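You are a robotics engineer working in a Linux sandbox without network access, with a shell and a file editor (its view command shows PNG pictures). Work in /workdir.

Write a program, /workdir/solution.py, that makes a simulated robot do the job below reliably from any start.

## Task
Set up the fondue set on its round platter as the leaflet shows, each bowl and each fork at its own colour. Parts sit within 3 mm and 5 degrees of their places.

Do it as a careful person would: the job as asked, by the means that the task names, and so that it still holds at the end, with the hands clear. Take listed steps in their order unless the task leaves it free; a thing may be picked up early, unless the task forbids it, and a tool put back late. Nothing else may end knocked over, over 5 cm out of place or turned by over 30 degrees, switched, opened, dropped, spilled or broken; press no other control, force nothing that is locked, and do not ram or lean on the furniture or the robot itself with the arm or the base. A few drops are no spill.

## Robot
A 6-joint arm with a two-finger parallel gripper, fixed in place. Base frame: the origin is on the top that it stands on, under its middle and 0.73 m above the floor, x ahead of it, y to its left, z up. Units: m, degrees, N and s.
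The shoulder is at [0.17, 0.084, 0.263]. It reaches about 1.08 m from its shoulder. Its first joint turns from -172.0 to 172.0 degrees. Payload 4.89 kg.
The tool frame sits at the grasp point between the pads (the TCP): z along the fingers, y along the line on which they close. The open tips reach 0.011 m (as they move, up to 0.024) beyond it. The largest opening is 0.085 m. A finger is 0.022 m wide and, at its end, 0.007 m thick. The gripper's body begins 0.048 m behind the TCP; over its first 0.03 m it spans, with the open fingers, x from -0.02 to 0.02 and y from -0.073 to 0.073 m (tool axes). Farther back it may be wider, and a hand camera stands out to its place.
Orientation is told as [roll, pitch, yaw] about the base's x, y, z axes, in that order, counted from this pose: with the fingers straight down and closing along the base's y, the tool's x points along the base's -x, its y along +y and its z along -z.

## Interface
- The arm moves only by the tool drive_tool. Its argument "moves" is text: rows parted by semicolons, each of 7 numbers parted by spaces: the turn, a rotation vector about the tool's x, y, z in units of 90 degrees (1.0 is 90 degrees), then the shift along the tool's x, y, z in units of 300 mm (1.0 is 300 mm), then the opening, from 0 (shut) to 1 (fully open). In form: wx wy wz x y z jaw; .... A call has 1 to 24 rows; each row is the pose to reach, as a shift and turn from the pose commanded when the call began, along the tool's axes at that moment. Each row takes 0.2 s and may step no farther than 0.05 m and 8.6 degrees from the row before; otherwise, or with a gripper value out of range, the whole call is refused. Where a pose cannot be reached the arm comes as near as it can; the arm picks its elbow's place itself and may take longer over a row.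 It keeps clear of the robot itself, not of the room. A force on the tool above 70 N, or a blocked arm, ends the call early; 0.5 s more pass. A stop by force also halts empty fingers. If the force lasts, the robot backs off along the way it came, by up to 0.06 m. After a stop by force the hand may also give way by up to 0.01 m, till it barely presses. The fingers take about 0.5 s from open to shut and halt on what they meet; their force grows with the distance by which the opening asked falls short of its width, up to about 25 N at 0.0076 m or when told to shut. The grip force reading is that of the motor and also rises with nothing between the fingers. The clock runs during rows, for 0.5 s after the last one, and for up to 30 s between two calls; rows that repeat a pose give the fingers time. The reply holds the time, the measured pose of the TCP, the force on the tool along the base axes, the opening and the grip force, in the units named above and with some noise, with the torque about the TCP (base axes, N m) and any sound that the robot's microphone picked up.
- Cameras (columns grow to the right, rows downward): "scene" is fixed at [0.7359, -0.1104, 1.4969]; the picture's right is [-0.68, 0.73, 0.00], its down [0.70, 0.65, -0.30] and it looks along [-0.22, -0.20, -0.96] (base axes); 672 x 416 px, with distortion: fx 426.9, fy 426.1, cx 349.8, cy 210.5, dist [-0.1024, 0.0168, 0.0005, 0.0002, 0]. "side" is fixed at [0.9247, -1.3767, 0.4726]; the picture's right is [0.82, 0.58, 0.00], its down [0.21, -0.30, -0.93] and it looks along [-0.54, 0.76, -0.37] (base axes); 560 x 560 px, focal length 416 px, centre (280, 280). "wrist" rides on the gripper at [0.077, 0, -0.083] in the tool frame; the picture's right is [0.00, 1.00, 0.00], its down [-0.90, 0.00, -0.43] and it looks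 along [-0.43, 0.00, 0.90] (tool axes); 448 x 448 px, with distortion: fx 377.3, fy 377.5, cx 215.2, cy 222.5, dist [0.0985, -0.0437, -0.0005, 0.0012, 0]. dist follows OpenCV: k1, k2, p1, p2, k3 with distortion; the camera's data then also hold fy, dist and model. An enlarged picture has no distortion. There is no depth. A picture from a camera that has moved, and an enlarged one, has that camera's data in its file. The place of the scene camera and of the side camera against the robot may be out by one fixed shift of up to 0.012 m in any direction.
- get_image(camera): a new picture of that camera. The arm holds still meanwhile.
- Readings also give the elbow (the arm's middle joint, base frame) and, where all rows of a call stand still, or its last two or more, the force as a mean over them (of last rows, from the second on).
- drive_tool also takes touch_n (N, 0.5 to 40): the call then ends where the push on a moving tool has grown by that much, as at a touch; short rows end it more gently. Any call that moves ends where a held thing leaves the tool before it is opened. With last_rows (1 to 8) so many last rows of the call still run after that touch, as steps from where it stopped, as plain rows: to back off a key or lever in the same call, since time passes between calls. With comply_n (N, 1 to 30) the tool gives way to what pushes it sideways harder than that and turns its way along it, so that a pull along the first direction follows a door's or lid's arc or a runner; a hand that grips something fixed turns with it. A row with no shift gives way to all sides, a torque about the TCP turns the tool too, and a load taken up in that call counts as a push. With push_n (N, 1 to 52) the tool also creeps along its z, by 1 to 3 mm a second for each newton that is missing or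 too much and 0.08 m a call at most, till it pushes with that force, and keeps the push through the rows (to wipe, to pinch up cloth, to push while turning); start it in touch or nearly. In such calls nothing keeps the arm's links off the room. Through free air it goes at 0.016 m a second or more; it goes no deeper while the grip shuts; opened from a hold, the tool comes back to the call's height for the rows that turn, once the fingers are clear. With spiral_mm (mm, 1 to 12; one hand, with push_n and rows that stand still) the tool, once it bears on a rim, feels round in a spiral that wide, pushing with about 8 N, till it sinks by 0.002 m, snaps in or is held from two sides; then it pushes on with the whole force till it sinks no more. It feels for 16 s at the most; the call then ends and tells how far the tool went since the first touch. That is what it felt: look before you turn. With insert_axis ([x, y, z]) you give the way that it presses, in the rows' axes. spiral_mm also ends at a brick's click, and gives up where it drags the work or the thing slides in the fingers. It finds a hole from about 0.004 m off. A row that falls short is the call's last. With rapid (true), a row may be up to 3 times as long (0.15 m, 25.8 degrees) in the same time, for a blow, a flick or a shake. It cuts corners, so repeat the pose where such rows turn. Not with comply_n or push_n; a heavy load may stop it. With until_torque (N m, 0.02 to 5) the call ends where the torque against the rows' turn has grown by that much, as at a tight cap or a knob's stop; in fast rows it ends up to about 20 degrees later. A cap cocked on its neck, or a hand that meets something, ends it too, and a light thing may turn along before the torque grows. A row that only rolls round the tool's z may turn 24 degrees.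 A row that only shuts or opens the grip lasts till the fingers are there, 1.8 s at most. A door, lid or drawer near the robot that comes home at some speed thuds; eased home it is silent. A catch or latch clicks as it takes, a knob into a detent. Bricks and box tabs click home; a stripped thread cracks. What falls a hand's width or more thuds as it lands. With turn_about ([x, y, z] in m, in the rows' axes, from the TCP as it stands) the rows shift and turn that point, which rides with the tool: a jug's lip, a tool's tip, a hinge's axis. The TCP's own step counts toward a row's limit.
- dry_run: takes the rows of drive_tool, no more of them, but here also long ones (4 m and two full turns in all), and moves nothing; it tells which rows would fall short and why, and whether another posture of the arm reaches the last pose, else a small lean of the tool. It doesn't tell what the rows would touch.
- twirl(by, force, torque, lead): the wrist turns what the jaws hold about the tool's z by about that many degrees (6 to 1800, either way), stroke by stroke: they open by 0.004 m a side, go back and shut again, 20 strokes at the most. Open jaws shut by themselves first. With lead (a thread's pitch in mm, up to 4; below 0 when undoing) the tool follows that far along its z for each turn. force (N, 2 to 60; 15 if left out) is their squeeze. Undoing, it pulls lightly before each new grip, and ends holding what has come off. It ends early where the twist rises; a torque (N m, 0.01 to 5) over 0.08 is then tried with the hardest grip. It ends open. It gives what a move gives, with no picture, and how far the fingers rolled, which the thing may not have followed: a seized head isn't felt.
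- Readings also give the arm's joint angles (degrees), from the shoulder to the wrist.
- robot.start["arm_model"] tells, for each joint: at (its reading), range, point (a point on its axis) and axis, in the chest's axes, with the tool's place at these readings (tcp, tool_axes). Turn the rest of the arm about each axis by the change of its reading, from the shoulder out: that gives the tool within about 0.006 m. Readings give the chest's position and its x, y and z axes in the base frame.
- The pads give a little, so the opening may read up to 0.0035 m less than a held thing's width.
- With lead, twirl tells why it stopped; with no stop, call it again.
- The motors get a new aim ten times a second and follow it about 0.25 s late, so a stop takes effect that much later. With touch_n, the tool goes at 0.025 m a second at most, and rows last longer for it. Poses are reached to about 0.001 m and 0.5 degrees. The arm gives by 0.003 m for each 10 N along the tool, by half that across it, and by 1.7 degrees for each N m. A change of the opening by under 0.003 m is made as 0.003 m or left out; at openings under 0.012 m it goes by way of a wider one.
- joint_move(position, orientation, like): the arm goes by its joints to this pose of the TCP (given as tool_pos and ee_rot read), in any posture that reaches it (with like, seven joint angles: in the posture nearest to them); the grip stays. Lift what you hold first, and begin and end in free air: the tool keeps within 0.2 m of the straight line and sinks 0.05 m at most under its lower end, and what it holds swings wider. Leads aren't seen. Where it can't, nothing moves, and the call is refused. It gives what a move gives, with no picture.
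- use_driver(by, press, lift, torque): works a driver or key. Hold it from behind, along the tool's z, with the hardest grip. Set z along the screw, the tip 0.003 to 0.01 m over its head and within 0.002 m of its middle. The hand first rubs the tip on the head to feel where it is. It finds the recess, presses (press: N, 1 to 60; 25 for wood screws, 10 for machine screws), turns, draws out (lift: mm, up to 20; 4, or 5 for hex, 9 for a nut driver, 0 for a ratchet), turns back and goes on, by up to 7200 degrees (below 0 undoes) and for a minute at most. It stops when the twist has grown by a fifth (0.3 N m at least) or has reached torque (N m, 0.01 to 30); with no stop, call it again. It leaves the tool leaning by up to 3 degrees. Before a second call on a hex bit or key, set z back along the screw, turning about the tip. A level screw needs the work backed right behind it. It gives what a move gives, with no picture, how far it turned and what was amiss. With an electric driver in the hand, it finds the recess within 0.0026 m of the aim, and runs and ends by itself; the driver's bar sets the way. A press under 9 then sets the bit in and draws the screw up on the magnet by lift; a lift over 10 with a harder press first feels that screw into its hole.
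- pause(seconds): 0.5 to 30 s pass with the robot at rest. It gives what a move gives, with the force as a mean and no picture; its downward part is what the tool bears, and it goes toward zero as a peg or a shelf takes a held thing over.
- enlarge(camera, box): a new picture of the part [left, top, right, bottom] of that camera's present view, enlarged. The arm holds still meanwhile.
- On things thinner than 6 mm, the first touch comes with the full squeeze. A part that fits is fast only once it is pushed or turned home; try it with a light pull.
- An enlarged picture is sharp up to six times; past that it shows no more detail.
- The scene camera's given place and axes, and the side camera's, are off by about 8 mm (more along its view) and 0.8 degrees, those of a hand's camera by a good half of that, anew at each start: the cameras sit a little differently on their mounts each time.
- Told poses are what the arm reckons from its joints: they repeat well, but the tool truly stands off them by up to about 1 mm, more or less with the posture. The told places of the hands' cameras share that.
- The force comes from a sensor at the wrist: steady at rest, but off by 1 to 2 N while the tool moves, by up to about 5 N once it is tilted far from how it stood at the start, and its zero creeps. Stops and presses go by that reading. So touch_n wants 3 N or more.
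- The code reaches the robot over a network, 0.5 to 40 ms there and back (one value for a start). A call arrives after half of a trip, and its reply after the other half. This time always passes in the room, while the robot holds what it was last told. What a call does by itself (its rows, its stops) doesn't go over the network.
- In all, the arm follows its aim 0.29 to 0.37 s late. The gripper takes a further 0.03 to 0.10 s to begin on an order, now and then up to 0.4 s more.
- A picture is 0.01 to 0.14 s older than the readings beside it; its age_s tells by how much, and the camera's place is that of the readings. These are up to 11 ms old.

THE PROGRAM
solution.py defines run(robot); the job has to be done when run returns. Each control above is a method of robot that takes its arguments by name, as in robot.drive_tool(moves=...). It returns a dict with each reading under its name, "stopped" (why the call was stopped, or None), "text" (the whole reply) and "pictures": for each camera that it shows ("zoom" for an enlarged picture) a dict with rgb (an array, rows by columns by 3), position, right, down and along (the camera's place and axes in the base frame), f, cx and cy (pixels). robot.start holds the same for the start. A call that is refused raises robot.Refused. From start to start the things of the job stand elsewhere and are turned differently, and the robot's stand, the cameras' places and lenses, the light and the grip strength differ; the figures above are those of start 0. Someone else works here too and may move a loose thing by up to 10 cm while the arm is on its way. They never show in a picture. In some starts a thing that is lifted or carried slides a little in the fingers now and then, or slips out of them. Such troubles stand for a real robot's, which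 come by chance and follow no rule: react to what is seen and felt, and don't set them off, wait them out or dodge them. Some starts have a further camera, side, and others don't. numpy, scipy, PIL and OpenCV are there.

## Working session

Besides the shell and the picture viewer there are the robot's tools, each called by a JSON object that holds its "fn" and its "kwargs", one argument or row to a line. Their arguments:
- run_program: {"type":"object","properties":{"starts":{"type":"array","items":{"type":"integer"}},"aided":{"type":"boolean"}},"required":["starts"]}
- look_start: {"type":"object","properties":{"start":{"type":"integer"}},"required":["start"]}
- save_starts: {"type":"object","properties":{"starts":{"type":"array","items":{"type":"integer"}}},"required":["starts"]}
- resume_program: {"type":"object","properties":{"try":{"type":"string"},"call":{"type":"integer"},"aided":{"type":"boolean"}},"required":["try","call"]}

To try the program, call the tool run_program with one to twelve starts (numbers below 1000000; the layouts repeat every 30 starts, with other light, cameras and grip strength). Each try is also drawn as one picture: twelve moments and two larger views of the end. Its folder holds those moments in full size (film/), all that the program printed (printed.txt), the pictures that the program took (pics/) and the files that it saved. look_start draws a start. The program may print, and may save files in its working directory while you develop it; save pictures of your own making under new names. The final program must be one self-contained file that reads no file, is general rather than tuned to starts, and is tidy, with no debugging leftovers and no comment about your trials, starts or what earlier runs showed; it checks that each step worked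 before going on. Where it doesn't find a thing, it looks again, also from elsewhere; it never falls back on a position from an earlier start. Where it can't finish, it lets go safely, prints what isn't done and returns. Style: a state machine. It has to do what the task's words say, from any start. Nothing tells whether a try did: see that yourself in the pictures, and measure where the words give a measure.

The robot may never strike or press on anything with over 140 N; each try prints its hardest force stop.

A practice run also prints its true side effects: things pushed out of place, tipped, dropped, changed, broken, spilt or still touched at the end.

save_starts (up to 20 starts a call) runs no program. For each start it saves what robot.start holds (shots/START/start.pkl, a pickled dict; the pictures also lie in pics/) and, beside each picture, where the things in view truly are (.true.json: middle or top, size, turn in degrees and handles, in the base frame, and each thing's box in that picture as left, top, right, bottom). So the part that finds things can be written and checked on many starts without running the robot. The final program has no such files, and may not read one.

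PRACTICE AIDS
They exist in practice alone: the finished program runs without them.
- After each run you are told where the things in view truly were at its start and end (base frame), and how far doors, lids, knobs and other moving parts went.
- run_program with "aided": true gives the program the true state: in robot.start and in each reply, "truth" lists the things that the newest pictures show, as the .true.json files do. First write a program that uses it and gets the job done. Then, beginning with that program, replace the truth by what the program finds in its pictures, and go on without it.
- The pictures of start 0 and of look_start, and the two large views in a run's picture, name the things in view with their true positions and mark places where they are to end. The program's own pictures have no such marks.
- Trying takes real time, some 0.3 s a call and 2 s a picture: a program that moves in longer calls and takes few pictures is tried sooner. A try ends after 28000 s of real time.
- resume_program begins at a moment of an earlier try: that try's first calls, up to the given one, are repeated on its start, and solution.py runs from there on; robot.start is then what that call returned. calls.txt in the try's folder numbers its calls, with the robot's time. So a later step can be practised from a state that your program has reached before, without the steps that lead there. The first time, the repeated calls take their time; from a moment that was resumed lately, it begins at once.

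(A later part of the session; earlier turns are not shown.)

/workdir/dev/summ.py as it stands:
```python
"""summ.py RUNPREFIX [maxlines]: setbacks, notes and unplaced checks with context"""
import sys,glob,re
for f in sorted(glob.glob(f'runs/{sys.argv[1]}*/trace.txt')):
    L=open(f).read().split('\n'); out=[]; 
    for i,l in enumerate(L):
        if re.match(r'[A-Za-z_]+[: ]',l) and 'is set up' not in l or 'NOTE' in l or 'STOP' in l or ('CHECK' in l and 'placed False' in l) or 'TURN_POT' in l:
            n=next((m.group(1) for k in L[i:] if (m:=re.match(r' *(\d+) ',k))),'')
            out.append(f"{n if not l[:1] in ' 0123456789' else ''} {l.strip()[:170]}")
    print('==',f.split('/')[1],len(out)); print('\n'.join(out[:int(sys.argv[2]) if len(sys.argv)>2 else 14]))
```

{"fn": "run_program", "kwargs": {
  "starts": [91,92,93,94,95,96,97,98,99,100,117,137],
  "aided": true
}}

```text
start 91: the program ran to its end; ended at 755 s after 531 calls; force stops 0; side effects: none; picture: runs/025_start91/film.png
truly, at the start (base frame, m): fondue platter middle [0.266, -0.47, 0.041], turned 90.0 degrees; spirit burner middle [0.385, -0.264, 0.023], turned 89.0 degrees; burner top middle [0.298, -0.263, 0.02], turned 89.0 degrees; iron pot stand middle [0.457, -0.727, 0.049], turned -102.0 degrees; fondue pot middle [0.111, -0.835, 0.05], turned 166.0 degrees; splash ring middle [0.369, -0.926, 0.022], turned 71.0 degrees; red sauce bowl middle [0.3, -0.111, 0.026], turned 89.0 degrees; red fondue fork middle [0.192, -0.167, 0.123], turned 89.0 degrees; yellow sauce bowl middle [0.387, -0.188, 0.026], turned 89.0 degrees; yellow fondue fork middle [0.194, -0.047, 0.123], turned 89.0 degrees; green sauce bowl middle [0.267, -0.017, 0.026], turned -152.0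 degrees; green fondue fork middle [0.19, -0.247, 0.123], turned 89.0 degrees; blue sauce bowl middle [0.417, -0.02, 0.026], turned -137.0 degrees; blue fondue fork middle [0.193, -0.087, 0.123], turned 89.0 degrees; white sauce bowl middle [0.388, -0.112, 0.026], turned 89.0 degrees; white fondue fork middle [0.192, -0.127, 0.123], turned 89.0 degrees
truly, at the end (base frame, m): fondue platter middle [0.266, -0.47, 0.041], turned 90.0 degrees; spirit burner middle [0.267, -0.47, 0.037], turned 119.0 degrees; burner top middle [0.266, -0.47, 0.057], turned 46.0 degrees; iron pot stand middle [0.267, -0.47, 0.066], turned -150.0 degrees; fondue pot middle [0.29, -0.428, 0.145], turned 60.0 degrees; splash ring middle [0.266, -0.47, 0.195], turned 90.0 degrees; red sauce bowl middle [0.159, -0.471, 0.04], turned 30.0 degrees; red fondue fork middle [0.154, -0.407, 0.137], turned 90.0 degrees; yellow sauce bowl middle [0.212, -0.377, 0.04], turned 15.0 degrees; yellow fondue fork middle [0.263, -0.344, 0.137], turned 91.0 degrees; green sauce bowl middle [0.32, -0.376, 0.04], turned 178.0 degrees; green fondue fork middle [0.372, -0.406, 0.137], turned 91.0 degrees; blue sauce bowl middle [0.375, -0.468, 0.04], turned -141.0 degrees; blue fondue fork middle [0.374, -0.532, 0.137], turned 90.0 degrees; white sauce bowl middle [0.321, -0.562, 0.04], turned 90.0 degrees; white fondue fork middle [0.265, -0.596, 0.137], turned 91.0 degrees
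undone: [] setbacks 2 calls 531 t 754.8

start 92: the program ran to its end; ended at 766 s after 516 calls; force stops 0; side effects: none; picture: runs/025_start92/film.png
truly, at the start (base frame, m): fondue platter middle [0.254, -0.482, 0.041], turned 86.0 degrees; spirit burner middle [0.394, -0.196, 0.023], turned 170.0 degrees; burner top middle [0.307, -0.264, 0.02], turned 90.0 degrees; iron pot stand middle [0.365, -0.739, 0.052], turned 92.0 degrees; fondue pot middle [0.135, -0.859, 0.05], turned 118.0 degrees; splash ring middle [0.384, -0.917, 0.022], turned 160.0 degrees; red sauce bowl middle [0.307, -0.112, 0.026], turned 90.0 degrees; red fondue fork middle [0.2, -0.17, 0.123], turned 90.0 degrees; yellow sauce bowl middle [0.497, -0.21, 0.018], turned 55.0 degrees; yellow fondue fork middle [0.199, -0.05, 0.123], turned 90.0 degrees; green sauce bowl middle [0.265, -0.013, 0.026], turned 139.0 degrees; green fondue fork middle [0.2, -0.25, 0.123], turned 90.0 degrees; blue sauce bowl middle [0.384, -0.041, 0.026], turned 89.0 degrees; blue fondue fork middle [0.199, -0.09, 0.123], turned 90.0 degrees; white sauce bowl middle [0.395, -0.112, 0.026], turned 90.0 degrees; white fondue fork middle [0.2, -0.13, 0.123], turned 90.0 degrees
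truly, at the end (base frame, m): fondue platter middle [0.254, -0.482, 0.041], turned 86.0 degrees; spirit burner middle [0.254, -0.482, 0.037], turned 167.0 degrees; burner top middle [0.254, -0.482, 0.057], turned 87.0 degrees; iron pot stand middle [0.254, -0.483, 0.066], turned 87.0 degrees; fondue pot middle [0.28, -0.442, 0.145], turned 57.0 degrees; splash ring middle [0.254, -0.482, 0.195], turned 147.0 degrees; red sauce bowl middle [0.147, -0.476, 0.04], turned 12.0 degrees; red fondue fork middle [0.147, -0.412, 0.137], turned 87.0 degrees; yellow sauce bowl middle [0.206, -0.385, 0.04], turned 22.0 degrees; yellow fondue fork middle [0.259, -0.357, 0.137], turned 86.0 degrees; green sauce bowl middle [0.314, -0.392, 0.04], turned 106.0 degrees; green fondue fork middle [0.364, -0.426, 0.137], turned 86.0 degrees; blue sauce bowl middle [0.363, -0.489, 0.04], turned 71.0 degrees; blue fondue fork middle [0.357, -0.552, 0.137], turned 87.0 degrees; white sauce bowl middle [0.302, -0.579, 0.04], turned 132.0 degrees; white fondue fork middle [0.244, -0.608, 0.137], turned 87.0 degrees
undone: [] setbacks 1 calls 516 t 765.5

start 93: the program ran to its end; ended at 755 s after 541 calls; force stops 0; side effects: none; picture: runs/025_start93/film.png
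truly, at the start (base frame, m): fondue platter middle [0.32, -0.47, 0.041], turned 91.0 degrees; spirit burner middle [0.429, -0.262, 0.023], turned 89.0 degrees; burner top middle [0.341, -0.26, 0.02], turned 89.0 degrees; iron pot stand middle [0.462, -0.771, 0.05], turned -6.0 degrees; fondue pot middle [0.187, -0.886, 0.051], turned -174.0 degrees; splash ring middle [0.413, -0.916, 0.022], turned 86.0 degrees; red sauce bowl middle [0.343, -0.108, 0.026], turned 89.0 degrees; red fondue fork middle [0.235, -0.165, 0.123], turned 89.0 degrees; yellow sauce bowl middle [0.43, -0.186, 0.026], turned 89.0 degrees; yellow fondue fork middle [0.237, -0.045, 0.123], turned 89.0 degrees; green sauce bowl middle [0.344, -0.032, 0.026], turned 89.0 degrees; green fondue fork middle [0.234, -0.245, 0.123], turned 89.0 degrees; blue sauce bowl middle [0.516, -0.063, 0.018], turned 108.0 degrees; blue fondue fork middle [0.236, -0.085, 0.123], turned 89.0 degrees; white sauce bowl middle [0.517, -0.152, 0.018], turned 95.0 degrees; white fondue fork middle [0.236, -0.125, 0.123], turned 89.0 degrees
truly, at the end (base frame, m): fondue platter middle [0.32, -0.47, 0.041], turned 91.0 degrees; spirit burner middle [0.32, -0.47, 0.037], turned 120.0 degrees; burner top middle [0.319, -0.47, 0.057], turned 46.0 degrees; iron pot stand middle [0.32, -0.47, 0.066], turned -29.0 degrees; fondue pot middle [0.342, -0.429, 0.145], turned 61.0 degrees; splash ring middle [0.319, -0.471, 0.195], turned 90.0 degrees; red sauce bowl middle [0.212, -0.471, 0.04], turned 31.0 degrees; red fondue fork middle [0.207, -0.408, 0.137], turned 81.0 degrees; yellow sauce bowl middle [0.265, -0.377, 0.04], turned 16.0 degrees; yellow fondue fork middle [0.315, -0.343, 0.137], turned 81.0 degrees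; green sauce bowl middle [0.373, -0.376, 0.04], turned 30.0 degrees; green fondue fork middle [0.425, -0.406, 0.137], turned 98.0 degrees; blue sauce bowl middle [0.428, -0.468, 0.04], turned 109.0 degrees; blue fondue fork middle [0.427, -0.531, 0.137], turned 92.0 degrees; white sauce bowl middle [0.374, -0.562, 0.04], turned 83.0 degrees; white fondue fork middle [0.318, -0.596, 0.137], turned 92.0 degrees
undone: [] setbacks 1 calls 541 t 755.4

start 94: the program ran to its end; ended at 716 s after 495 calls; force stops 0; side effects: none; picture: runs/025_start94/film.png
truly, at the start (base frame, m): fondue platter middle [0.298, -0.475, 0.041], turned 88.0 degrees; spirit burner middle [0.443, -0.263, 0.023], turned 90.0 degrees; burner top middle [0.355, -0.263, 0.02], turned 90.0 degrees; iron pot stand middle [0.493, -0.718, 0.047], turned 178.0 degrees; fondue pot middle [0.188, -0.797, 0.051], turned 179.0 degrees; splash ring middle [0.461, -0.917, 0.022], turned 105.0 degrees; red sauce bowl middle [0.355, -0.111, 0.026], turned 90.0 degrees; red fondue fork middle [0.247, -0.17, 0.123], turned 90.0 degrees; yellow sauce bowl middle [0.443, -0.187, 0.026], turned 90.0 degrees; yellow fondue fork middle [0.247, -0.05, 0.123], turned 90.0 degrees; green sauce bowl middle [0.321, -0.021, 0.026], turned 132.0 degrees; green fondue fork middle [0.247, -0.25, 0.123], turned 90.0 degrees; blue sauce bowl middle [0.443, -0.035, 0.026], turned 90.0 degrees; blue fondue fork middle [0.247, -0.09, 0.123], turned 90.0 degrees; white sauce bowl middle [0.443, -0.111, 0.026], turned 90.0 degrees; white fondue fork middle [0.247, -0.13, 0.123], turned 90.0 degrees
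truly, at the end (base frame, m): fondue platter middle [0.298, -0.475, 0.041], turned 88.0 degrees; spirit burner middle [0.297, -0.476, 0.037], turned 89.0 degrees; burner top middle [0.298, -0.476, 0.057], turned 89.0 degrees; iron pot stand middle [0.298, -0.476, 0.066], turned -152.0 degrees; fondue pot middle [0.322, -0.435, 0.145], turned 59.0 degrees; splash ring middle [0.297, -0.476, 0.195], turned 88.0 degrees; red sauce bowl middle [0.19, -0.473, 0.04], turned 40.0 degrees; red fondue fork middle [0.188, -0.409, 0.137], turned 89.0 degrees; yellow sauce bowl middle [0.247, -0.381, 0.04], turned 13.0 degrees; yellow fondue fork middle [0.298, -0.349, 0.137], turned 89.0 degrees; green sauce bowl middle [0.355, -0.384, 0.04], turned 116.0 degrees; green fondue fork middle [0.406, -0.415, 0.137], turned 89.0 degrees; blue sauce bowl middle [0.406, -0.479, 0.04], turned 74.0 degrees; blue fondue fork middle [0.403, -0.542, 0.137], turned 104.0 degrees; white sauce bowl middle [0.35, -0.571, 0.04], turned 89.0 degrees; white fondue fork middle [0.292, -0.601, 0.137], turned 88.0 degrees
undone: [] setbacks 1 calls 495 t 716.0

start 95: the program ran to its end; ended at 799 s after 548 calls; force stops 0; side effects: none; picture: runs/025_start95/film.png
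truly, at the start (base frame, m): fondue platter middle [0.301, -0.483, 0.041], turned 86.0 degrees; spirit burner middle [0.531, -0.201, 0.015], turned 21.0 degrees; burner top middle [0.355, -0.263, 0.02], turned 90.0 degrees; iron pot stand middle [0.502, -0.759, 0.047], turned 40.0 degrees; fondue pot middle [0.167, -0.821, 0.051], turned 173.0 degrees; splash ring middle [0.432, -0.934, 0.022], turned 5.0 degrees; red sauce bowl middle [0.333, -0.109, 0.026], turned 179.0 degrees; red fondue fork middle [0.247, -0.17, 0.123], turned 90.0 degrees; yellow sauce bowl middle [0.443, -0.187, 0.026], turned 90.0 degrees; yellow fondue fork middle [0.246, -0.05, 0.123], turned 90.0 degrees; green sauce bowl middle [0.355, -0.035, 0.026], turned 90.0 degrees; green fondue fork middle [0.247, -0.25, 0.123], turned 90.0 degrees; blue sauce bowl middle [0.462, -0.019, 0.026], turned 73.0 degrees; blue fondue fork middle [0.247, -0.09, 0.123], turned 90.0 degrees; white sauce bowl middle [0.463, -0.109, 0.026], turned -82.0 degrees; white fondue fork middle [0.247, -0.13, 0.123], turned 90.0 degrees
truly, at the end (base frame, m): fondue platter middle [0.301, -0.483, 0.041], turned 86.0 degrees; spirit burner middle [0.301, -0.483, 0.037], turned 48.0 degrees; burner top middle [0.301, -0.483, 0.057], turned 86.0 degrees; iron pot stand middle [0.301, -0.484, 0.066], turned 86.0 degrees; fondue pot middle [0.328, -0.444, 0.145], turned 56.0 degrees; splash ring middle [0.301, -0.483, 0.195], turned 26.0 degrees; red sauce bowl middle [0.194, -0.477, 0.04], turned 86.0 degrees; red fondue fork middle [0.194, -0.414, 0.137], turned 86.0 degrees; yellow sauce bowl middle [0.252, -0.387, 0.04], turned 12.0 degrees; yellow fondue fork middle [0.305, -0.358, 0.137], turned 102.0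 degrees; green sauce bowl middle [0.361, -0.394, 0.04], turned 26.0 degrees; green fondue fork middle [0.409, -0.428, 0.137], turned 100.0 degrees; blue sauce bowl middle [0.409, -0.49, 0.04], turned 71.0 degrees; blue fondue fork middle [0.401, -0.554, 0.137], turned 100.0 degrees; white sauce bowl middle [0.35, -0.579, 0.04], turned -26.0 degrees; white fondue fork middle [0.288, -0.609, 0.137], turned 100.0 degrees
undone: [] setbacks 0 calls 548 t 799.0

start 96: the program ran to its end; ended at 753 s after 521 calls; force stops 0; side effects: none; picture: runs/025_start96/film.png
truly, at the start (base frame, m): fondue platter middle [0.249, -0.467, 0.041], turned 90.0 degrees; spirit burner middle [0.395, -0.264, 0.023], turned 90.0 degrees; burner top middle [0.307, -0.264, 0.02], turned 90.0 degrees; iron pot stand middle [0.382, -0.732, 0.052], turned 90.0 degrees; fondue pot middle [0.157, -0.851, 0.05], turned 113.0 degrees; splash ring middle [0.436, -0.886, 0.022], turned 178.0 degrees; red sauce bowl middle [0.307, -0.112, 0.026], turned 90.0 degrees; red fondue fork middle [0.2, -0.17, 0.123], turned 90.0 degrees; yellow sauce bowl middle [0.455, -0.175, 0.022], turned -121.0 degrees; yellow fondue fork middle [0.2, -0.05, 0.123], turned 90.0 degrees; green sauce bowl middle [0.262, -0.018, 0.026], turned 91.0 degrees; green fondue fork middle [0.2, -0.25, 0.123], turned 90.0 degrees; blue sauce bowl middle [0.389, -0.065, 0.026], turned -16.0 degrees; blue fondue fork middle [0.2, -0.09, 0.123], turned 90.0 degrees; white sauce bowl middle [0.477, -0.082, 0.018], turned -19.0 degrees; white fondue fork middle [0.2, -0.13, 0.123], turned 90.0 degrees
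truly, at the end (base frame, m): fondue platter middle [0.249, -0.467, 0.041], turned 90.0 degrees; spirit burner middle [0.249, -0.468, 0.037], turned 75.0 degrees; burner top middle [0.249, -0.467, 0.057], turned 91.0 degrees; iron pot stand middle [0.25, -0.467, 0.066], turned 90.0 degrees; fondue pot middle [0.274, -0.425, 0.145], turned 61.0 degrees; splash ring middle [0.249, -0.467, 0.195], turned 151.0 degrees; red sauce bowl middle [0.142, -0.468, 0.04], turned 30.0 degrees; red fondue fork middle [0.137, -0.405, 0.137], turned 90.0 degrees; yellow sauce bowl middle [0.195, -0.373, 0.04], turned -151.0 degrees; yellow fondue fork middle [0.245, -0.342, 0.137], turned 90.0 degrees; green sauce bowl middle [0.303, -0.374, 0.04], turned 61.0 degrees; green fondue fork middle [0.355, -0.404, 0.137], turned 90.0 degrees; blue sauce bowl middle [0.357, -0.466, 0.04], turned -30.0 degrees; blue fondue fork middle [0.356, -0.529, 0.137], turned 90.0 degrees; white sauce bowl middle [0.304, -0.56, 0.04], turned -4.0 degrees; white fondue fork middle [0.247, -0.593, 0.137], turned 90.0 degrees
undone: [] setbacks 0 calls 521 t 753.2

start 97: the program ran to its end; ended at 739 s after 530 calls; force stops 0; side effects: none; picture: runs/025_start97/film.png
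truly, at the start (base frame, m): fondue platter middle [0.268, -0.474, 0.041], turned 87.0 degrees; spirit burner middle [0.475, -0.131, 0.015], turned -75.0 degrees; burner top middle [0.307, -0.264, 0.02], turned 90.0 degrees; iron pot stand middle [0.372, -0.751, 0.052], turned 91.0 degrees; fondue pot middle [0.214, -0.813, 0.05], turned 91.0 degrees; splash ring middle [0.374, -0.912, 0.022], turned 91.0 degrees; red sauce bowl middle [0.307, -0.112, 0.026], turned 90.0 degrees; red fondue fork middle [0.2, -0.17, 0.123], turned 90.0 degrees; yellow sauce bowl middle [0.395, -0.188, 0.026], turned 90.0 degrees; yellow fondue fork middle [0.2, -0.05, 0.123], turned 90.0 degrees; green sauce bowl middle [0.278, -0.022, 0.026], turned 74.0 degrees; green fondue fork middle [0.2, -0.25, 0.123], turned 90.0 degrees; blue sauce bowl middle [0.395, -0.036, 0.026], turned 90.0 degrees; blue fondue fork middle [0.2, -0.09, 0.123], turned 90.0 degrees; white sauce bowl middle [0.395, -0.112, 0.026], turned 90.0 degrees; white fondue fork middle [0.2, -0.13, 0.123], turned 90.0 degrees
truly, at the end (base frame, m): fondue platter middle [0.268, -0.474, 0.041], turned 87.0 degrees; spirit burner middle [0.269, -0.474, 0.037], turned -71.0 degrees; burner top middle [0.268, -0.474, 0.057], turned 87.0 degrees; iron pot stand middle [0.269, -0.475, 0.066], turned 87.0 degrees; fondue pot middle [0.294, -0.434, 0.145], turned 57.0 degrees; splash ring middle [0.268, -0.474, 0.195], turned 88.0 degrees; red sauce bowl middle [0.161, -0.469, 0.04], turned 13.0 degrees; red fondue fork middle [0.159, -0.406, 0.137], turned 86.0 degrees; yellow sauce bowl middle [0.219, -0.379, 0.04], turned 13.0 degrees; yellow fondue fork middle [0.271, -0.348, 0.137], turned 88.0 degrees;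 green sauce bowl middle [0.327, -0.384, 0.04], turned 57.0 degrees; green fondue fork middle [0.377, -0.416, 0.137], turned 87.0 degrees; blue sauce bowl middle [0.376, -0.479, 0.04], turned 88.0 degrees; blue fondue fork middle [0.371, -0.542, 0.137], turned 87.0 degrees; white sauce bowl middle [0.318, -0.57, 0.04], turned 132.0 degrees; white fondue fork middle [0.259, -0.6, 0.137], turned 88.0 degrees
undone: [] setbacks 0 calls 530 t 738.9

start 98: the program ran to its end; ended at 723 s after 501 calls; force stops 0; side effects: none; picture: runs/025_start98/film.png
truly, at the start (base frame, m): fondue platter middle [0.248, -0.483, 0.041], turned 92.0 degrees; spirit burner middle [0.395, -0.264, 0.023], turned 90.0 degrees; burner top middle [0.482, -0.186, 0.012], turned -5.0 degrees; iron pot stand middle [0.35, -0.756, 0.052], turned 95.0 degrees; fondue pot middle [0.171, -0.867, 0.05], turned -99.0 degrees; splash ring middle [0.394, -0.922, 0.022], turned 132.0 degrees; red sauce bowl middle [0.307, -0.112, 0.026], turned 90.0 degrees; red fondue fork middle [0.2, -0.17, 0.123], turned 90.0 degrees; yellow sauce bowl middle [0.395, -0.188, 0.026], turned 90.0 degrees; yellow fondue fork middle [0.2, -0.05, 0.123], turned 90.0 degrees; green sauce bowl middle [0.307, -0.036, 0.026], turned 90.0 degrees; green fondue fork middle [0.2, -0.25, 0.123], turned 90.0 degrees; blue sauce bowl middle [0.406, -0.018, 0.026], turned -167.0 degrees; blue fondue fork middle [0.2, -0.09, 0.123], turned 90.0 degrees; white sauce bowl middle [0.395, -0.112, 0.026], turned 90.0 degrees; white fondue fork middle [0.2, -0.13, 0.123], turned 90.0 degrees
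truly, at the end (base frame, m): fondue platter middle [0.248, -0.483, 0.041], turned 92.0 degrees; spirit burner middle [0.248, -0.483, 0.037], turned 122.0 degrees; burner top middle [0.249, -0.483, 0.057], turned 2.0 degrees; iron pot stand middle [0.249, -0.483, 0.066], turned 92.0 degrees; fondue pot middle [0.271, -0.441, 0.145], turned 63.0 degrees; splash ring middle [0.249, -0.483, 0.195], turned 92.0 degrees; red sauce bowl middle [0.141, -0.487, 0.04], turned 18.0 degrees; red fondue fork middle [0.134, -0.425, 0.137], turned 93.0 degrees; yellow sauce bowl middle [0.191, -0.392, 0.04], turned 32.0 degrees; yellow fondue fork middle [0.241, -0.358, 0.137], turned 92.0 degrees; green sauce bowl middle [0.299, -0.388, 0.04], turned 32.0 degrees; green fondue fork middle [0.353, -0.416, 0.137], turned 92.0 degrees; blue sauce bowl middle [0.356, -0.479, 0.04], turned 180.0 degrees; blue fondue fork middle [0.357, -0.542, 0.137], turned 92.0 degrees; white sauce bowl middle [0.306, -0.574, 0.04], turned 123.0 degrees; white fondue fork middle [0.251, -0.609, 0.137], turned 97.0 degrees
undone: [] setbacks 0 calls 501 t 723.5

start 99: the program ran to its end; ended at 742 s after 503 calls; force stops 0; side effects: none; picture: runs/025_start99/film.png
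truly, at the start (base frame, m): fondue platter middle [0.308, -0.43, 0.041], turned 95.0 degrees; spirit burner middle [0.443, -0.213, 0.023], turned 90.0 degrees; burner top middle [0.355, -0.213, 0.02], turned 90.0 degrees; iron pot stand middle [0.42, -0.698, 0.052], turned 91.0 degrees; fondue pot middle [0.207, -0.824, 0.051], turned -111.0 degrees; splash ring middle [0.474, -0.874, 0.022], turned -93.0 degrees; red sauce bowl middle [0.355, -0.061, 0.026], turned 90.0 degrees; red fondue fork middle [0.247, -0.12, 0.123], turned 90.0 degrees; yellow sauce bowl middle [0.443, -0.137, 0.026], turned 90.0 degrees; yellow fondue fork middle [0.247, 0.0, 0.123], turned 90.0 degrees; green sauce bowl middle [0.355, 0.015, 0.026], turned 90.0 degrees; green fondue fork middle [0.247, -0.2, 0.123], turned 90.0 degrees; blue sauce bowl middle [0.458, 0.039, 0.026], turned -100.0 degrees; blue fondue fork middle [0.247, -0.04, 0.123], turned 90.0 degrees; white sauce bowl middle [0.547, -0.101, 0.018], turned 140.0 degrees; white fondue fork middle [0.247, -0.08, 0.123], turned 90.0 degrees
truly, at the end (base frame, m): fondue platter middle [0.308, -0.43, 0.041], turned 95.0 degrees; spirit burner middle [0.308, -0.43, 0.037], turned 95.0 degrees; burner top middle [0.308, -0.431, 0.057], turned 95.0 degrees; iron pot stand middle [0.308, -0.431, 0.066], turned 95.0 degrees; fondue pot middle [0.329, -0.387, 0.145], turned 65.0 degrees; splash ring middle [0.309, -0.431, 0.195], turned -145.0 degrees; red sauce bowl middle [0.201, -0.44, 0.04], turned 35.0 degrees; red fondue fork middle [0.191, -0.377, 0.137], turned 95.0 degrees; yellow sauce bowl middle [0.246, -0.342, 0.04], turned -25.0 degrees; yellow fondue fork middle [0.295, -0.305, 0.137], turned 95.0 degrees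; green sauce bowl middle [0.354, -0.332, 0.04], turned 19.0 degrees; green fondue fork middle [0.409, -0.358, 0.137], turned 95.0 degrees; blue sauce bowl middle [0.415, -0.421, 0.04], turned -110.0 degrees; blue fondue fork middle [0.419, -0.484, 0.137], turned 94.0 degrees; white sauce bowl middle [0.37, -0.519, 0.04], turned 115.0 degrees; white fondue fork middle [0.316, -0.556, 0.137], turned 95.0 degrees
undone: [] setbacks 0 calls 503 t 741.6

start 100: the program ran to its end; ended at 815 s after 563 calls; force stops 0; side effects: none; picture: runs/025_start100/film.png
truly, at the start (base frame, m): fondue platter middle [0.307, -0.483, 0.041], turned 92.0 degrees; spirit burner middle [0.443, -0.263, 0.023], turned 90.0 degrees; burner top middle [0.524, -0.193, 0.012], turned -109.0 degrees; iron pot stand middle [0.431, -0.737, 0.052], turned 92.0 degrees; fondue pot middle [0.213, -0.85, 0.051], turned -79.0 degrees; splash ring middle [0.436, -0.898, 0.022], turned 92.0 degrees; red sauce bowl middle [0.355, -0.111, 0.026], turned 90.0 degrees; red fondue fork middle [0.247, -0.17, 0.123], turned 90.0 degrees; yellow sauce bowl middle [0.443, -0.187, 0.026], turned 90.0 degrees; yellow fondue fork middle [0.247, -0.05, 0.123], turned 90.0 degrees; green sauce bowl middle [0.307, -0.028, 0.026], turned -27.0 degrees; green fondue fork middle [0.247, -0.25, 0.123], turned 90.0 degrees; blue sauce bowl middle [0.491, -0.026, 0.024], turned -82.0 degrees; blue fondue fork middle [0.247, -0.09, 0.123], turned 90.0 degrees; white sauce bowl middle [0.443, -0.111, 0.026], turned 90.0 degrees; white fondue fork middle [0.247, -0.13, 0.123], turned 90.0 degrees
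truly, at the end (base frame, m): fondue platter middle [0.307, -0.483, 0.041], turned 92.0 degrees; spirit burner middle [0.307, -0.484, 0.037], turned 122.0 degrees; burner top middle [0.307, -0.484, 0.057], turned -88.0 degrees; iron pot stand middle [0.307, -0.484, 0.066], turned 92.0 degrees; fondue pot middle [0.329, -0.442, 0.145], turned 62.0 degrees; splash ring middle [0.307, -0.483, 0.195], turned 92.0 degrees; red sauce bowl middle [0.2, -0.487, 0.04], turned 32.0 degrees; red fondue fork middle [0.193, -0.425, 0.137], turned 92.0 degrees; yellow sauce bowl middle [0.25, -0.392, 0.04], turned 17.0 degrees; yellow fondue fork middle [0.299, -0.358, 0.137], turned 93.0 degrees; green sauce bowl middle [0.357, -0.388, 0.04], turned -55.0 degrees; green fondue fork middle [0.411, -0.416, 0.137], turned 91.0 degrees; blue sauce bowl middle [0.415, -0.479, 0.04], turned -108.0 degrees; blue fondue fork middle [0.416, -0.542, 0.137], turned 92.0 degrees; white sauce bowl middle [0.364, -0.575, 0.04], turned 32.0 degrees; white fondue fork middle [0.309, -0.609, 0.137], turned 78.0 degrees
undone: [] setbacks 0 calls 563 t 815.1

start 117: the program ran to its end; ended at 1204 s after 773 calls; force stops 0; side effects: fon fork yellow on the floor; picture: runs/025_start117/film.png
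truly, at the start (base frame, m): fondue platter middle [0.296, -0.435, 0.041], turned 90.0 degrees; spirit burner middle [0.443, -0.213, 0.023], turned 90.0 degrees; burner top middle [0.355, -0.213, 0.02], turned 90.0 degrees; iron pot stand middle [0.435, -0.709, 0.052], turned 85.0 degrees; fondue pot middle [0.202, -0.774, 0.052], turned -16.0 degrees; splash ring middle [0.442, -0.869, 0.022], turned 100.0 degrees; red sauce bowl middle [0.355, -0.061, 0.026], turned 90.0 degrees; red fondue fork middle [0.247, -0.12, 0.123], turned 90.0 degrees; yellow sauce bowl middle [0.546, -0.197, 0.018], turned 150.0 degrees; yellow fondue fork middle [0.247, 0.0, 0.123], turned 90.0 degrees; green sauce bowl middle [0.355, 0.015, 0.026], turned 90.0 degrees; green fondue fork middle [0.247, -0.2, 0.123], turned 90.0 degrees; blue sauce bowl middle [0.443, 0.015, 0.026], turned 90.0 degrees; blue fondue fork middle [0.247, -0.04, 0.123], turned 90.0 degrees; white sauce bowl middle [0.527, -0.052, 0.018], turned 37.0 degrees; white fondue fork middle [0.247, -0.08, 0.123], turned 90.0 degrees
truly, at the end (base frame, m): fondue platter middle [0.296, -0.435, 0.041], turned 90.0 degrees; spirit burner middle [0.296, -0.436, 0.037], turned 74.0 degrees; burner top middle [0.296, -0.435, 0.057], turned 90.0 degrees; iron pot stand middle [0.296, -0.436, 0.066], turned 90.0 degrees; fondue pot middle [0.32, -0.394, 0.145], turned 59.0 degrees; splash ring middle [0.295, -0.435, 0.195], turned 90.0 degrees; red sauce bowl middle [0.188, -0.436, 0.04], turned 40.0 degrees; red fondue fork middle [0.184, -0.372, 0.137], turned 90.0 degrees; yellow sauce bowl middle [0.242, -0.342, 0.04], turned 165.0 degrees; yellow fondue fork middle [0.716, -0.461, -0.724], turned -136.0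 degrees; green sauce bowl middle [0.35, -0.343, 0.04], turned 15.0 degrees; green fondue fork middle [0.402, -0.373, 0.137], turned 90.0 degrees; blue sauce bowl middle [0.404, -0.436, 0.04], turned 61.0 degrees; blue fondue fork middle [0.402, -0.499, 0.137], turned 90.0 degrees; white sauce bowl middle [0.349, -0.529, 0.04], turned 68.0 degrees; white fondue fork middle [0.3, -0.561, 0.137], turned 89.0 degrees
undone: ['yellow fork'] setbacks 40 calls 773 t 1204.2

start 137: the program ran to its end; ended at 729 s after 519 calls; force stops 0; side effects: none; picture: runs/025_start137/film.png
truly, at the start (base frame, m): fondue platter middle [0.31, -0.435, 0.041], turned 93.0 degrees; spirit burner middle [0.522, -0.171, 0.015], turned -12.0 degrees; burner top middle [0.355, -0.213, 0.02], turned 90.0 degrees; iron pot stand middle [0.43, -0.681, 0.052], turned 90.0 degrees; fondue pot middle [0.14, -0.74, 0.042], turned -174.0 degrees; splash ring middle [0.457, -0.878, 0.022], turned 131.0 degrees; red sauce bowl middle [0.355, -0.061, 0.026], turned 90.0 degrees; red fondue fork middle [0.247, -0.12, 0.123], turned 90.0 degrees; yellow sauce bowl middle [0.443, -0.137, 0.026], turned 90.0 degrees; yellow fondue fork middle [0.247, 0.0, 0.123], turned 90.0 degrees; green sauce bowl middle [0.393, 0.036, 0.026], turned 134.0 degrees; green fondue fork middle [0.247, -0.2, 0.123], turned 90.0 degrees; blue sauce bowl middle [0.517, 0.027, 0.018], turned -132.0 degrees; blue fondue fork middle [0.247, -0.04, 0.123], turned 90.0 degrees; white sauce bowl middle [0.443, -0.061, 0.026], turned 90.0 degrees; white fondue fork middle [0.247, -0.08, 0.123], turned 90.0 degrees
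truly, at the end (base frame, m): fondue platter middle [0.31, -0.435, 0.041], turned 93.0 degrees; spirit burner middle [0.311, -0.435, 0.037], turned 21.0 degrees; burner top middle [0.311, -0.435, 0.057], turned 93.0 degrees; iron pot stand middle [0.311, -0.434, 0.066], turned 93.0 degrees; fondue pot middle [0.333, -0.392, 0.145], turned 62.0 degrees; splash ring middle [0.311, -0.435, 0.195], turned 92.0 degrees; red sauce bowl middle [0.203, -0.439, 0.04], turned 48.0 degrees; red fondue fork middle [0.195, -0.378, 0.137], turned 108.0 degrees; yellow sauce bowl middle [0.253, -0.344, 0.04], turned 92.0 degrees; yellow fondue fork middle [0.301, -0.309, 0.137], turned 93.0 degrees; green sauce bowl middle [0.36, -0.339, 0.04], turned 138.0 degrees; green fondue fork middle [0.414, -0.367, 0.137], turned 92.0 degrees; blue sauce bowl middle [0.418, -0.429, 0.04], turned -129.0 degrees; blue fondue fork middle [0.42, -0.492, 0.137], turned 93.0 degrees; white sauce bowl middle [0.369, -0.526, 0.04], turned 93.0 degrees; white fondue fork middle [0.314, -0.562, 0.137], turned 123.0 degrees
undone: [] setbacks 0 calls 519 t 729.1
```

```bash
cd /workdir; python3 dev/summ.py 025 4 2>&1 | cut -c1-150 | grep -v "^$" | head -30; grep "yellow fork" runs/025_start117/trace.txt | head -42 | sed 's/cpu *[0-9.]*//; s/yellow fork//' | cut -c1-150
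```

```text
== 025_start100 2
 433 CHECK     cpu 1.0 white fork [ 310.6 -608.    22.4] t4.3 gap 24.8 [vs truth [0.6 0.8 0. ] y0.0 t4] err [6.3 0.  4.3 0. ] placed False
 512 CHECK     cpu 1.3 yellow fork [ 303.  -357.5   22.5] t4.0 gap 24.8 [vs truth [ 1.9 -0.2  0.3] y0.0 t5] err [8.  0.2 4.  0. ] placed False
== 025_start117 17
 STOP 146 stopped in row 5: the held thing left the tool; the commanded pose is now the measured one [1.3, 0.1, -0.4] [0.4943, -0.3192, 0.0772] 0.014
145 LIFT: stopped in row 5: the held thing left the tool; the commanded pose is now the measured one
 322 CHECK     cpu 0.6 pot [ 291.7 -439.9  106.7] t4.3 gap 25.9 [vs truth [-0.2  1.  -0.5] y0.3 t4] err [4.  4.2 4.3 0.6] placed False
 349 CHECK     cpu 0.8 pot [ 292.9 -439.4  107.2] t4.0 gap 25.9 [vs truth [0.2 1.6 0.3] y0.5 t4] err [3.2 4.6 4.  0.4] placed False
== 025_start137 0
== 025_start91 3
230 LOWER: the stand does not go down into its place
 STOP 286 stopped in row 5: the held thing left the tool; the commanded pose is now the measured one [0.4, -0.6, -0.7] [0.1041, -0.8777, 0.1392] 0.0
285 LIFT: stopped in row 5: the held thing left the tool; the commanded pose is now the measured one
== 025_start92 1
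334 APPROACH: the yellow fork is not where it was seen
== 025_start93 1
138 APPROACH: the white bowl is not where it was seen
== 025_start94 2
 STOP 86 stopped in row 5: the held thing left the tool; the commanded pose is now the measured one [0.3, -0.1, 0.7] [0.4913, -0.0337, 0.0871] 0.0092
85 LIFT: stopped in row 5: the held thing left the tool; the commanded pose is now the measured one
== 025_start95 3
 286 CHECK     cpu 0.5 pot [ 302.1 -484.8  102.9] t0.1 gap 25.9 [vs truth [ 0.6 -1.1  0.3] y-0.2 t0] err [0.6 0.5 0.1 1.4] placed False
 290 TURN_POT  cpu 0.1 pot [ 302.1 -484.8  102.9] t0.1 gap 65.6 [vs truth [-0.4 -0.1  0.3] y1.8 t0]
 385 CHECK     cpu 1.0 purple fork [ 188.5 -541.3   22. ] t2.8 gap 25.3  err [5.5 0.  2.8 0. ] placed False
== 025_start96 2
 307 CHECK     cpu 0.5 pot [ 249.  -466.9  103.1] t0.1 gap 26.0 [vs truth [-0.8  0.7  0.5] y0.5 t0] err [1.  0.6 0.1 2. ] placed False
 311 TURN_POT  cpu 0.1 pot [ 249.  -466.9  103.1] t0.1 gap 66.3 [vs truth [-2.8  0.7  0.5] y1.5 t0]
== 025_start97 1
 454 CHECK     cpu 1.0 blue fork [ 374.7 -542.3   21.9] t4.4 gap 25.2 [vs truth [-1.1 -0.4 -0.4] y0.0 t5] err [7.3 0.4 4.4 0. ] placed False
== 025_start98 0
 439 CHOOSE      [382.8   3.5   8.1] t0.0 gap 24.8 [vs truth [-2.2  1.5  0.1] y0.0 t1]
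 439 APPROACH    [380.8   3.7   8. ] t1.7 gap 24.8 [vs truth [-0.9  1.4 -0. ] y0.0 t1] lean [ 0. -0.] yaw 0
 442 GRASP       [380.8   3.7   8. ] t1.7 gap 12.2 [vs truth [-0.9  0.4 -0. ] y0.0 t1]
 446 LIFT        [381.6   5.   82.2] t1.6 gap 12.2 [vs truth [-0.3  0.7 -0.8] y0.0 t2]
 449 CARRY       [381.6   5.   82.2] t1.5 gap 0.0 [vs truth [-331.3  450.8  670.2] y0.0 t23] lean [0. 1.] yaw 0
 452 RECOVER     [ 427.2 -206.2    8. ] t0.0 gap 24.8 [vs truth [-288.8  254.8  847. ] y0.0 t90]
 456 SURVEY     doubt: green bowl, 
 460 SURVEY     doubt: 
 464 SURVEY     doubt: 
 468 SURVEY     doubt: 
 472 SURVEY     doubt: 
 477 SURVEY     doubt: 
 481 SURVEY     doubt: 
CHOOSE: there is no room to take hold of the  or what is in its way
 636 CHOOSE      [-111.3 -631.7    3. ] t0.8 gap 51.8 [vs truth [-828.3 -169.4  842. ] y0.0 t90]
 636 RECOVER     [-111.3 -631.7    3. ] t0.8 gap 24.8 [vs truth [-828.3 -169.4  842. ] y0.0 t90]
 640 SURVEY     doubt: 
 644 SURVEY     doubt: 
 649 SURVEY     doubt: 
 653 SURVEY     doubt: 
 658 SURVEY     doubt: 
 662 SURVEY     doubt: 
CHOOSE: there is no room to take hold of the  or what is in its way
 671 CHOOSE      [  -1.3 -656.5    3. ] t1.3 gap 24.8 [vs truth [-718.6 -193.3  842. ] y0.0 t90]
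 671 RECOVER     [  -1.3 -656.5    3. ] t1.3 gap 24.8 [vs truth [-718.6 -193.3  842. ] y0.0 t90]
 675 SURVEY     doubt: 
 679 SURVEY     doubt: 
 683 SURVEY     doubt: 
CHOOSE: there is no room to take hold of the  or what is in its way
 692 CHOOSE      [  -2.4 -652.1    3. ] t0.5 gap 24.8 [vs truth [-719.3 -191.5  842. ] y0.0 t90]
 692 RECOVER     [  -2.4 -652.1    3. ] t0.5 gap 24.8 [vs truth [-719.3 -191.5  842. ] y0.0 t90]
 696 SURVEY     doubt: 
 700 SURVEY     doubt: 
CHOOSE: there is no room to take hold of the  or what is in its way
 709 CHOOSE      [  -4.5 -651.8    3.1] t0.4 gap 24.8 [vs truth [-720.5 -191.6  842. ] y0.0 t90]
 709 RECOVER     [  -4.5 -651.8    3.1] t0.4 gap 24.8 [vs truth [-720.5 -191.6  842. ] y0.0 t90]
 713 SURVEY     doubt: 
 717 SURVEY     doubt: 
CHOOSE: there is no room to take hold of the  or what is in its way
 726 CHOOSE      [  -7.2 -651.3    3.1] t0.8 gap 24.8 [vs truth [-722.1 -191.5  842.1] y0.0 t90]
 726 RECOVER     [  -7.2 -651.3    3.1] t0.8 gap 24.8 [vs truth [-722.1 -191.5  842.1] y0.0 t90]
 730 SURVEY     doubt: 
```

```bash
cd /workdir && grep -E " pot \[" runs/025_start117/trace.txt | sed 's/cpu *[0-9.]*//; s/ pot//; s/vs truth//' | cut -c1-140; grep -E " stand" runs/025_start91/trace.txt | sed 's/cpu *[0-9.]*//; s/ stand//; s/vs truth//' | cut -c1-140 | tail -12;  grep -A9 -B1 "APPROACH: the yellow fork" runs/025_start92/trace.txt | sed 's/cpu *[0-9.]*//; s/vs truth//' | cut -c1-140
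```

```text
 299 CHOOSE     [ 159.1 -761.1    6.2] t4.9 gap 33.8 [ [-0.4  0.7  0.6] y0.8 t6]
 299 APPROACH   [ 159.8 -760.2    4.8] t5.5 gap 25.9 [ [-0.3  1.1 -0.5] y0.3 t6] lean [-0. -6.] yaw -151
 306 GRASP      [ 160.  -760.8    4.4] t5.7 gap 6.1 [ [ 2.9 -3.1 -2.6] y1.3 t6]
 310 LIFT       [ 154.1 -751.1   57.3] t6.0 gap 6.1 [ [ 0.5  0.8 -0.3] y0.4 t6]
 312 CARRY      [ 298.6 -428.2  181.4] t3.0 gap 6.1 [ [0.1 4.1 1.3] y0.7 t0] lean [ 3. -7.] yaw -74
 315 LOWER      [ 294.3 -435.1  104.9] t0.8 gap 6.1 [ [0.9 3.5 0.1] y1.0 t4] err [1.3 2.4 0.8 0.1] placed False
 320 RELEASE    [ 294.3 -435.1  104.9] t0.8 gap 25.9 [ [0.9 3.5 1.1] y1.0 t4]
 322 CHECK      [ 291.7 -439.9  106.7] t4.3 gap 25.9 [ [-0.2  1.  -0.5] y0.3 t4] err [4.  4.2 4.3 0.6] placed False
 326 CHOOSE     [ 291.7 -439.9  106.7] t4.3 gap 25.9 [ [-0.2  1.  -0.5] y0.3 t4]
 326 APPROACH   [ 294.9 -434.5  104.7] t0.1 gap 25.9 [ [1.1 4.  1.2] y0.7 t4] lean [-4.  3.] yaw -76
 333 GRASP      [ 294.9 -434.6  104.2] t0.1 gap 6.1 [ [-0.9  1.  -0.3] y4.8 t6]
 337 LIFT       [ 295.7 -434.3  149.2] t1.5 gap 6.1 [ [ 3.5  2.4 -2.5] y1.9 t7]
 339 CARRY      [ 294.4 -432.8  183.4] t1.2 gap 6.1 [ [-0.3  3.4  1.6] y0.3 t3] lean [ 2. -4.] yaw -72
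 342 LOWER      [ 295.6 -435.1  104.7] t0.3 gap 6.1 [ [0.6 3.5 0.2] y0.4 t3] err [1.  2.2 0.3 0.4] placed False
 347 RELEASE    [ 295.6 -435.1  104.7] t0.3 gap 25.9 [ [1.6 3.5 1.2] y1.4 t4]
 349 CHECK      [ 292.9 -439.4  107.2] t4.0 gap 25.9 [ [0.2 1.6 0.3] y0.5 t4] err [3.2 4.6 4.  0.4] placed False
 353 CHOOSE     [ 292.9 -439.4  107.2] t4.0 gap 25.9 [ [0.2 1.6 0.3] y0.5 t4]
 353 APPROACH   [ 294.7 -434.2  103.7] t0.1 gap 25.9 [ [1.  4.2 0.1] y0.6 t4] lean [-4.  1.] yaw -76
 360 GRASP      [ 294.8 -434.3  103.6] t0.1 gap 6.1 [ [ 1.1  2.2 -1.9] y3.6 t8]
 364 LIFT       [ 289.6 -434.2  154. ] t5.0 gap 6.1 [ [ 1.   2.4 -1.1] y1.1 t9]
 366 CARRY      [ 295.8 -433.6  182.8] t0.1 gap 6.1 [ [0.8 3.9 0.3] y0.1 t3] lean [ 2. -6.] yaw -72
 369 LOWER      [ 297.8 -434.7  102.7] t1.5 gap 6.1 [ [ 1.3  2.9 -1.1] y0.6 t3] err [1.  0.1 1.5 0.7] placed False
 374 RELEASE    [ 297.8 -434.7  102.7] t1.5 gap 25.9 [ [0.3 1.9 0.9] y1.6 t0]
 376 CHECK      [ 295.5 -434.9  102.9] t0.0 gap 25.9 [ [-0.1  1.5  0.3] y0.5 t0] err [0.9 0.4 0.  0.5] placed True
 214 CHOOSE     [ 451.5 -729.     5.5] t5.2 gap 52.1 [ [-1.7 -0.8  0.4] y0.2 t5]
 214 APPROACH   [ 451.6 -729.1    5.9] t5.3 gap 34.0 [ [-1.5 -0.7  0.7] y0.4 t5] lean [-2.  5.] yaw -42
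 221 GRASP      [ 451.6 -729.1    6. ] t5.4 gap 13.7 [ [-1.5  0.3  0.8] y-0.6 t5]
 225 LIFT       [ 450.6 -730.4   51.6] t5.5 gap 13.7 [ [-1.5  0.2  1.4] y1.6 t6]
 227 CARRY      [ 265.6 -468.4  101.9] t0.2 gap 13.7 [ [-1.5  0.5  0.9] y1.7 t0] lean [ 0. -0.] yaw -92
LOWER: the does not go down into its place
 230 LOWER      [ 264.1 -470.5   49.2] t0.1 gap 13.7 [ [-0.9  0.6  0.2] y1.3 t0] err [ 1.7 27.2  0.1  2.2] placed False
 251 RECOVER    [ 264.1 -470.5   49.2] t0.1 gap 13.7 [ [ -0.9  -0.4 -29.8] y1.3 t0]
 253 CARRY      [ 265.6 -469.8  100.4] t0.6 gap 12.7 [ [-0.5  0.6  2.4] y2.5 t1] lean [-1. -0.] yaw -92
 256 LOWER      [ 264.9 -468.9   29.8] t0.1 gap 12.7 [ [-1.1  1.  -0.2] y1.0 t0] err [0.4 7.8 0.1 0.4] placed False
 268 RELEASE    [ 264.9 -468.9   29.8] t0.1 gap 34.0 [ [-2.1  1.   7.8] y0.0 t0]
 270 CHECK      [ 265.8 -469.9   22. ] t0.0 gap 34.0 [ [-1.2  0.1 -0. ] y0.3 t0] err [0.8 0.4 0.  0.2] placed True
 334 CHOOSE     yellow fork [388.5 -50.7   7.9] t0.0 gap 72.2 [ [ 0.5 -1.7 -0.1] y0.0 t1]
APPROACH: the yellow fork is not where it was seen
 334 APPROACH   yellow fork [388.5 -50.7   7.9] t0.0 gap 24.8 [ [ 0.5 -1.7 -0.1] y0.0 t1] lean [ 1. 15.] yaw -3
 337 RECOVER    yellow fork [388.5 -50.7   7.9] t0.0 gap 24.8 [ [ 0.5 -1.7 -0.1] y0.0 t1]
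 341 SURVEY     doubt: 
 345 SURVEY     doubt: 
 345 CHOOSE     red fork [ 383.2 -170.7    8. ] t0.0 gap 24.8 [ [-2.8 -0.7  0. ] y0.0 t1]
 345 APPROACH   red fork [ 380.3 -170.     8. ] t1.9 gap 24.8 [ [-1.8 -0.1 -0.1] y0.0 t1] lean [ 1. 15.] yaw -3
 348 GRASP      red fork [ 380.3 -170.     8. ] t1.9 gap 12.6 [ [-1.8 -0.1 -0.1] y0.0 t1]
 352 LIFT       red fork [ 381.7 -170.9   82.7] t1.6 gap 12.6 [ [-1.2 -0.9 -0.3] y0.0 t1]
 355 CARRY      red fork [ 148.  -411.6  102. ] t0.3 gap 12.6 [ [-1.1 -0.1  0. ] y0.0 t0] lean [ 1. 15.] yaw -3
```

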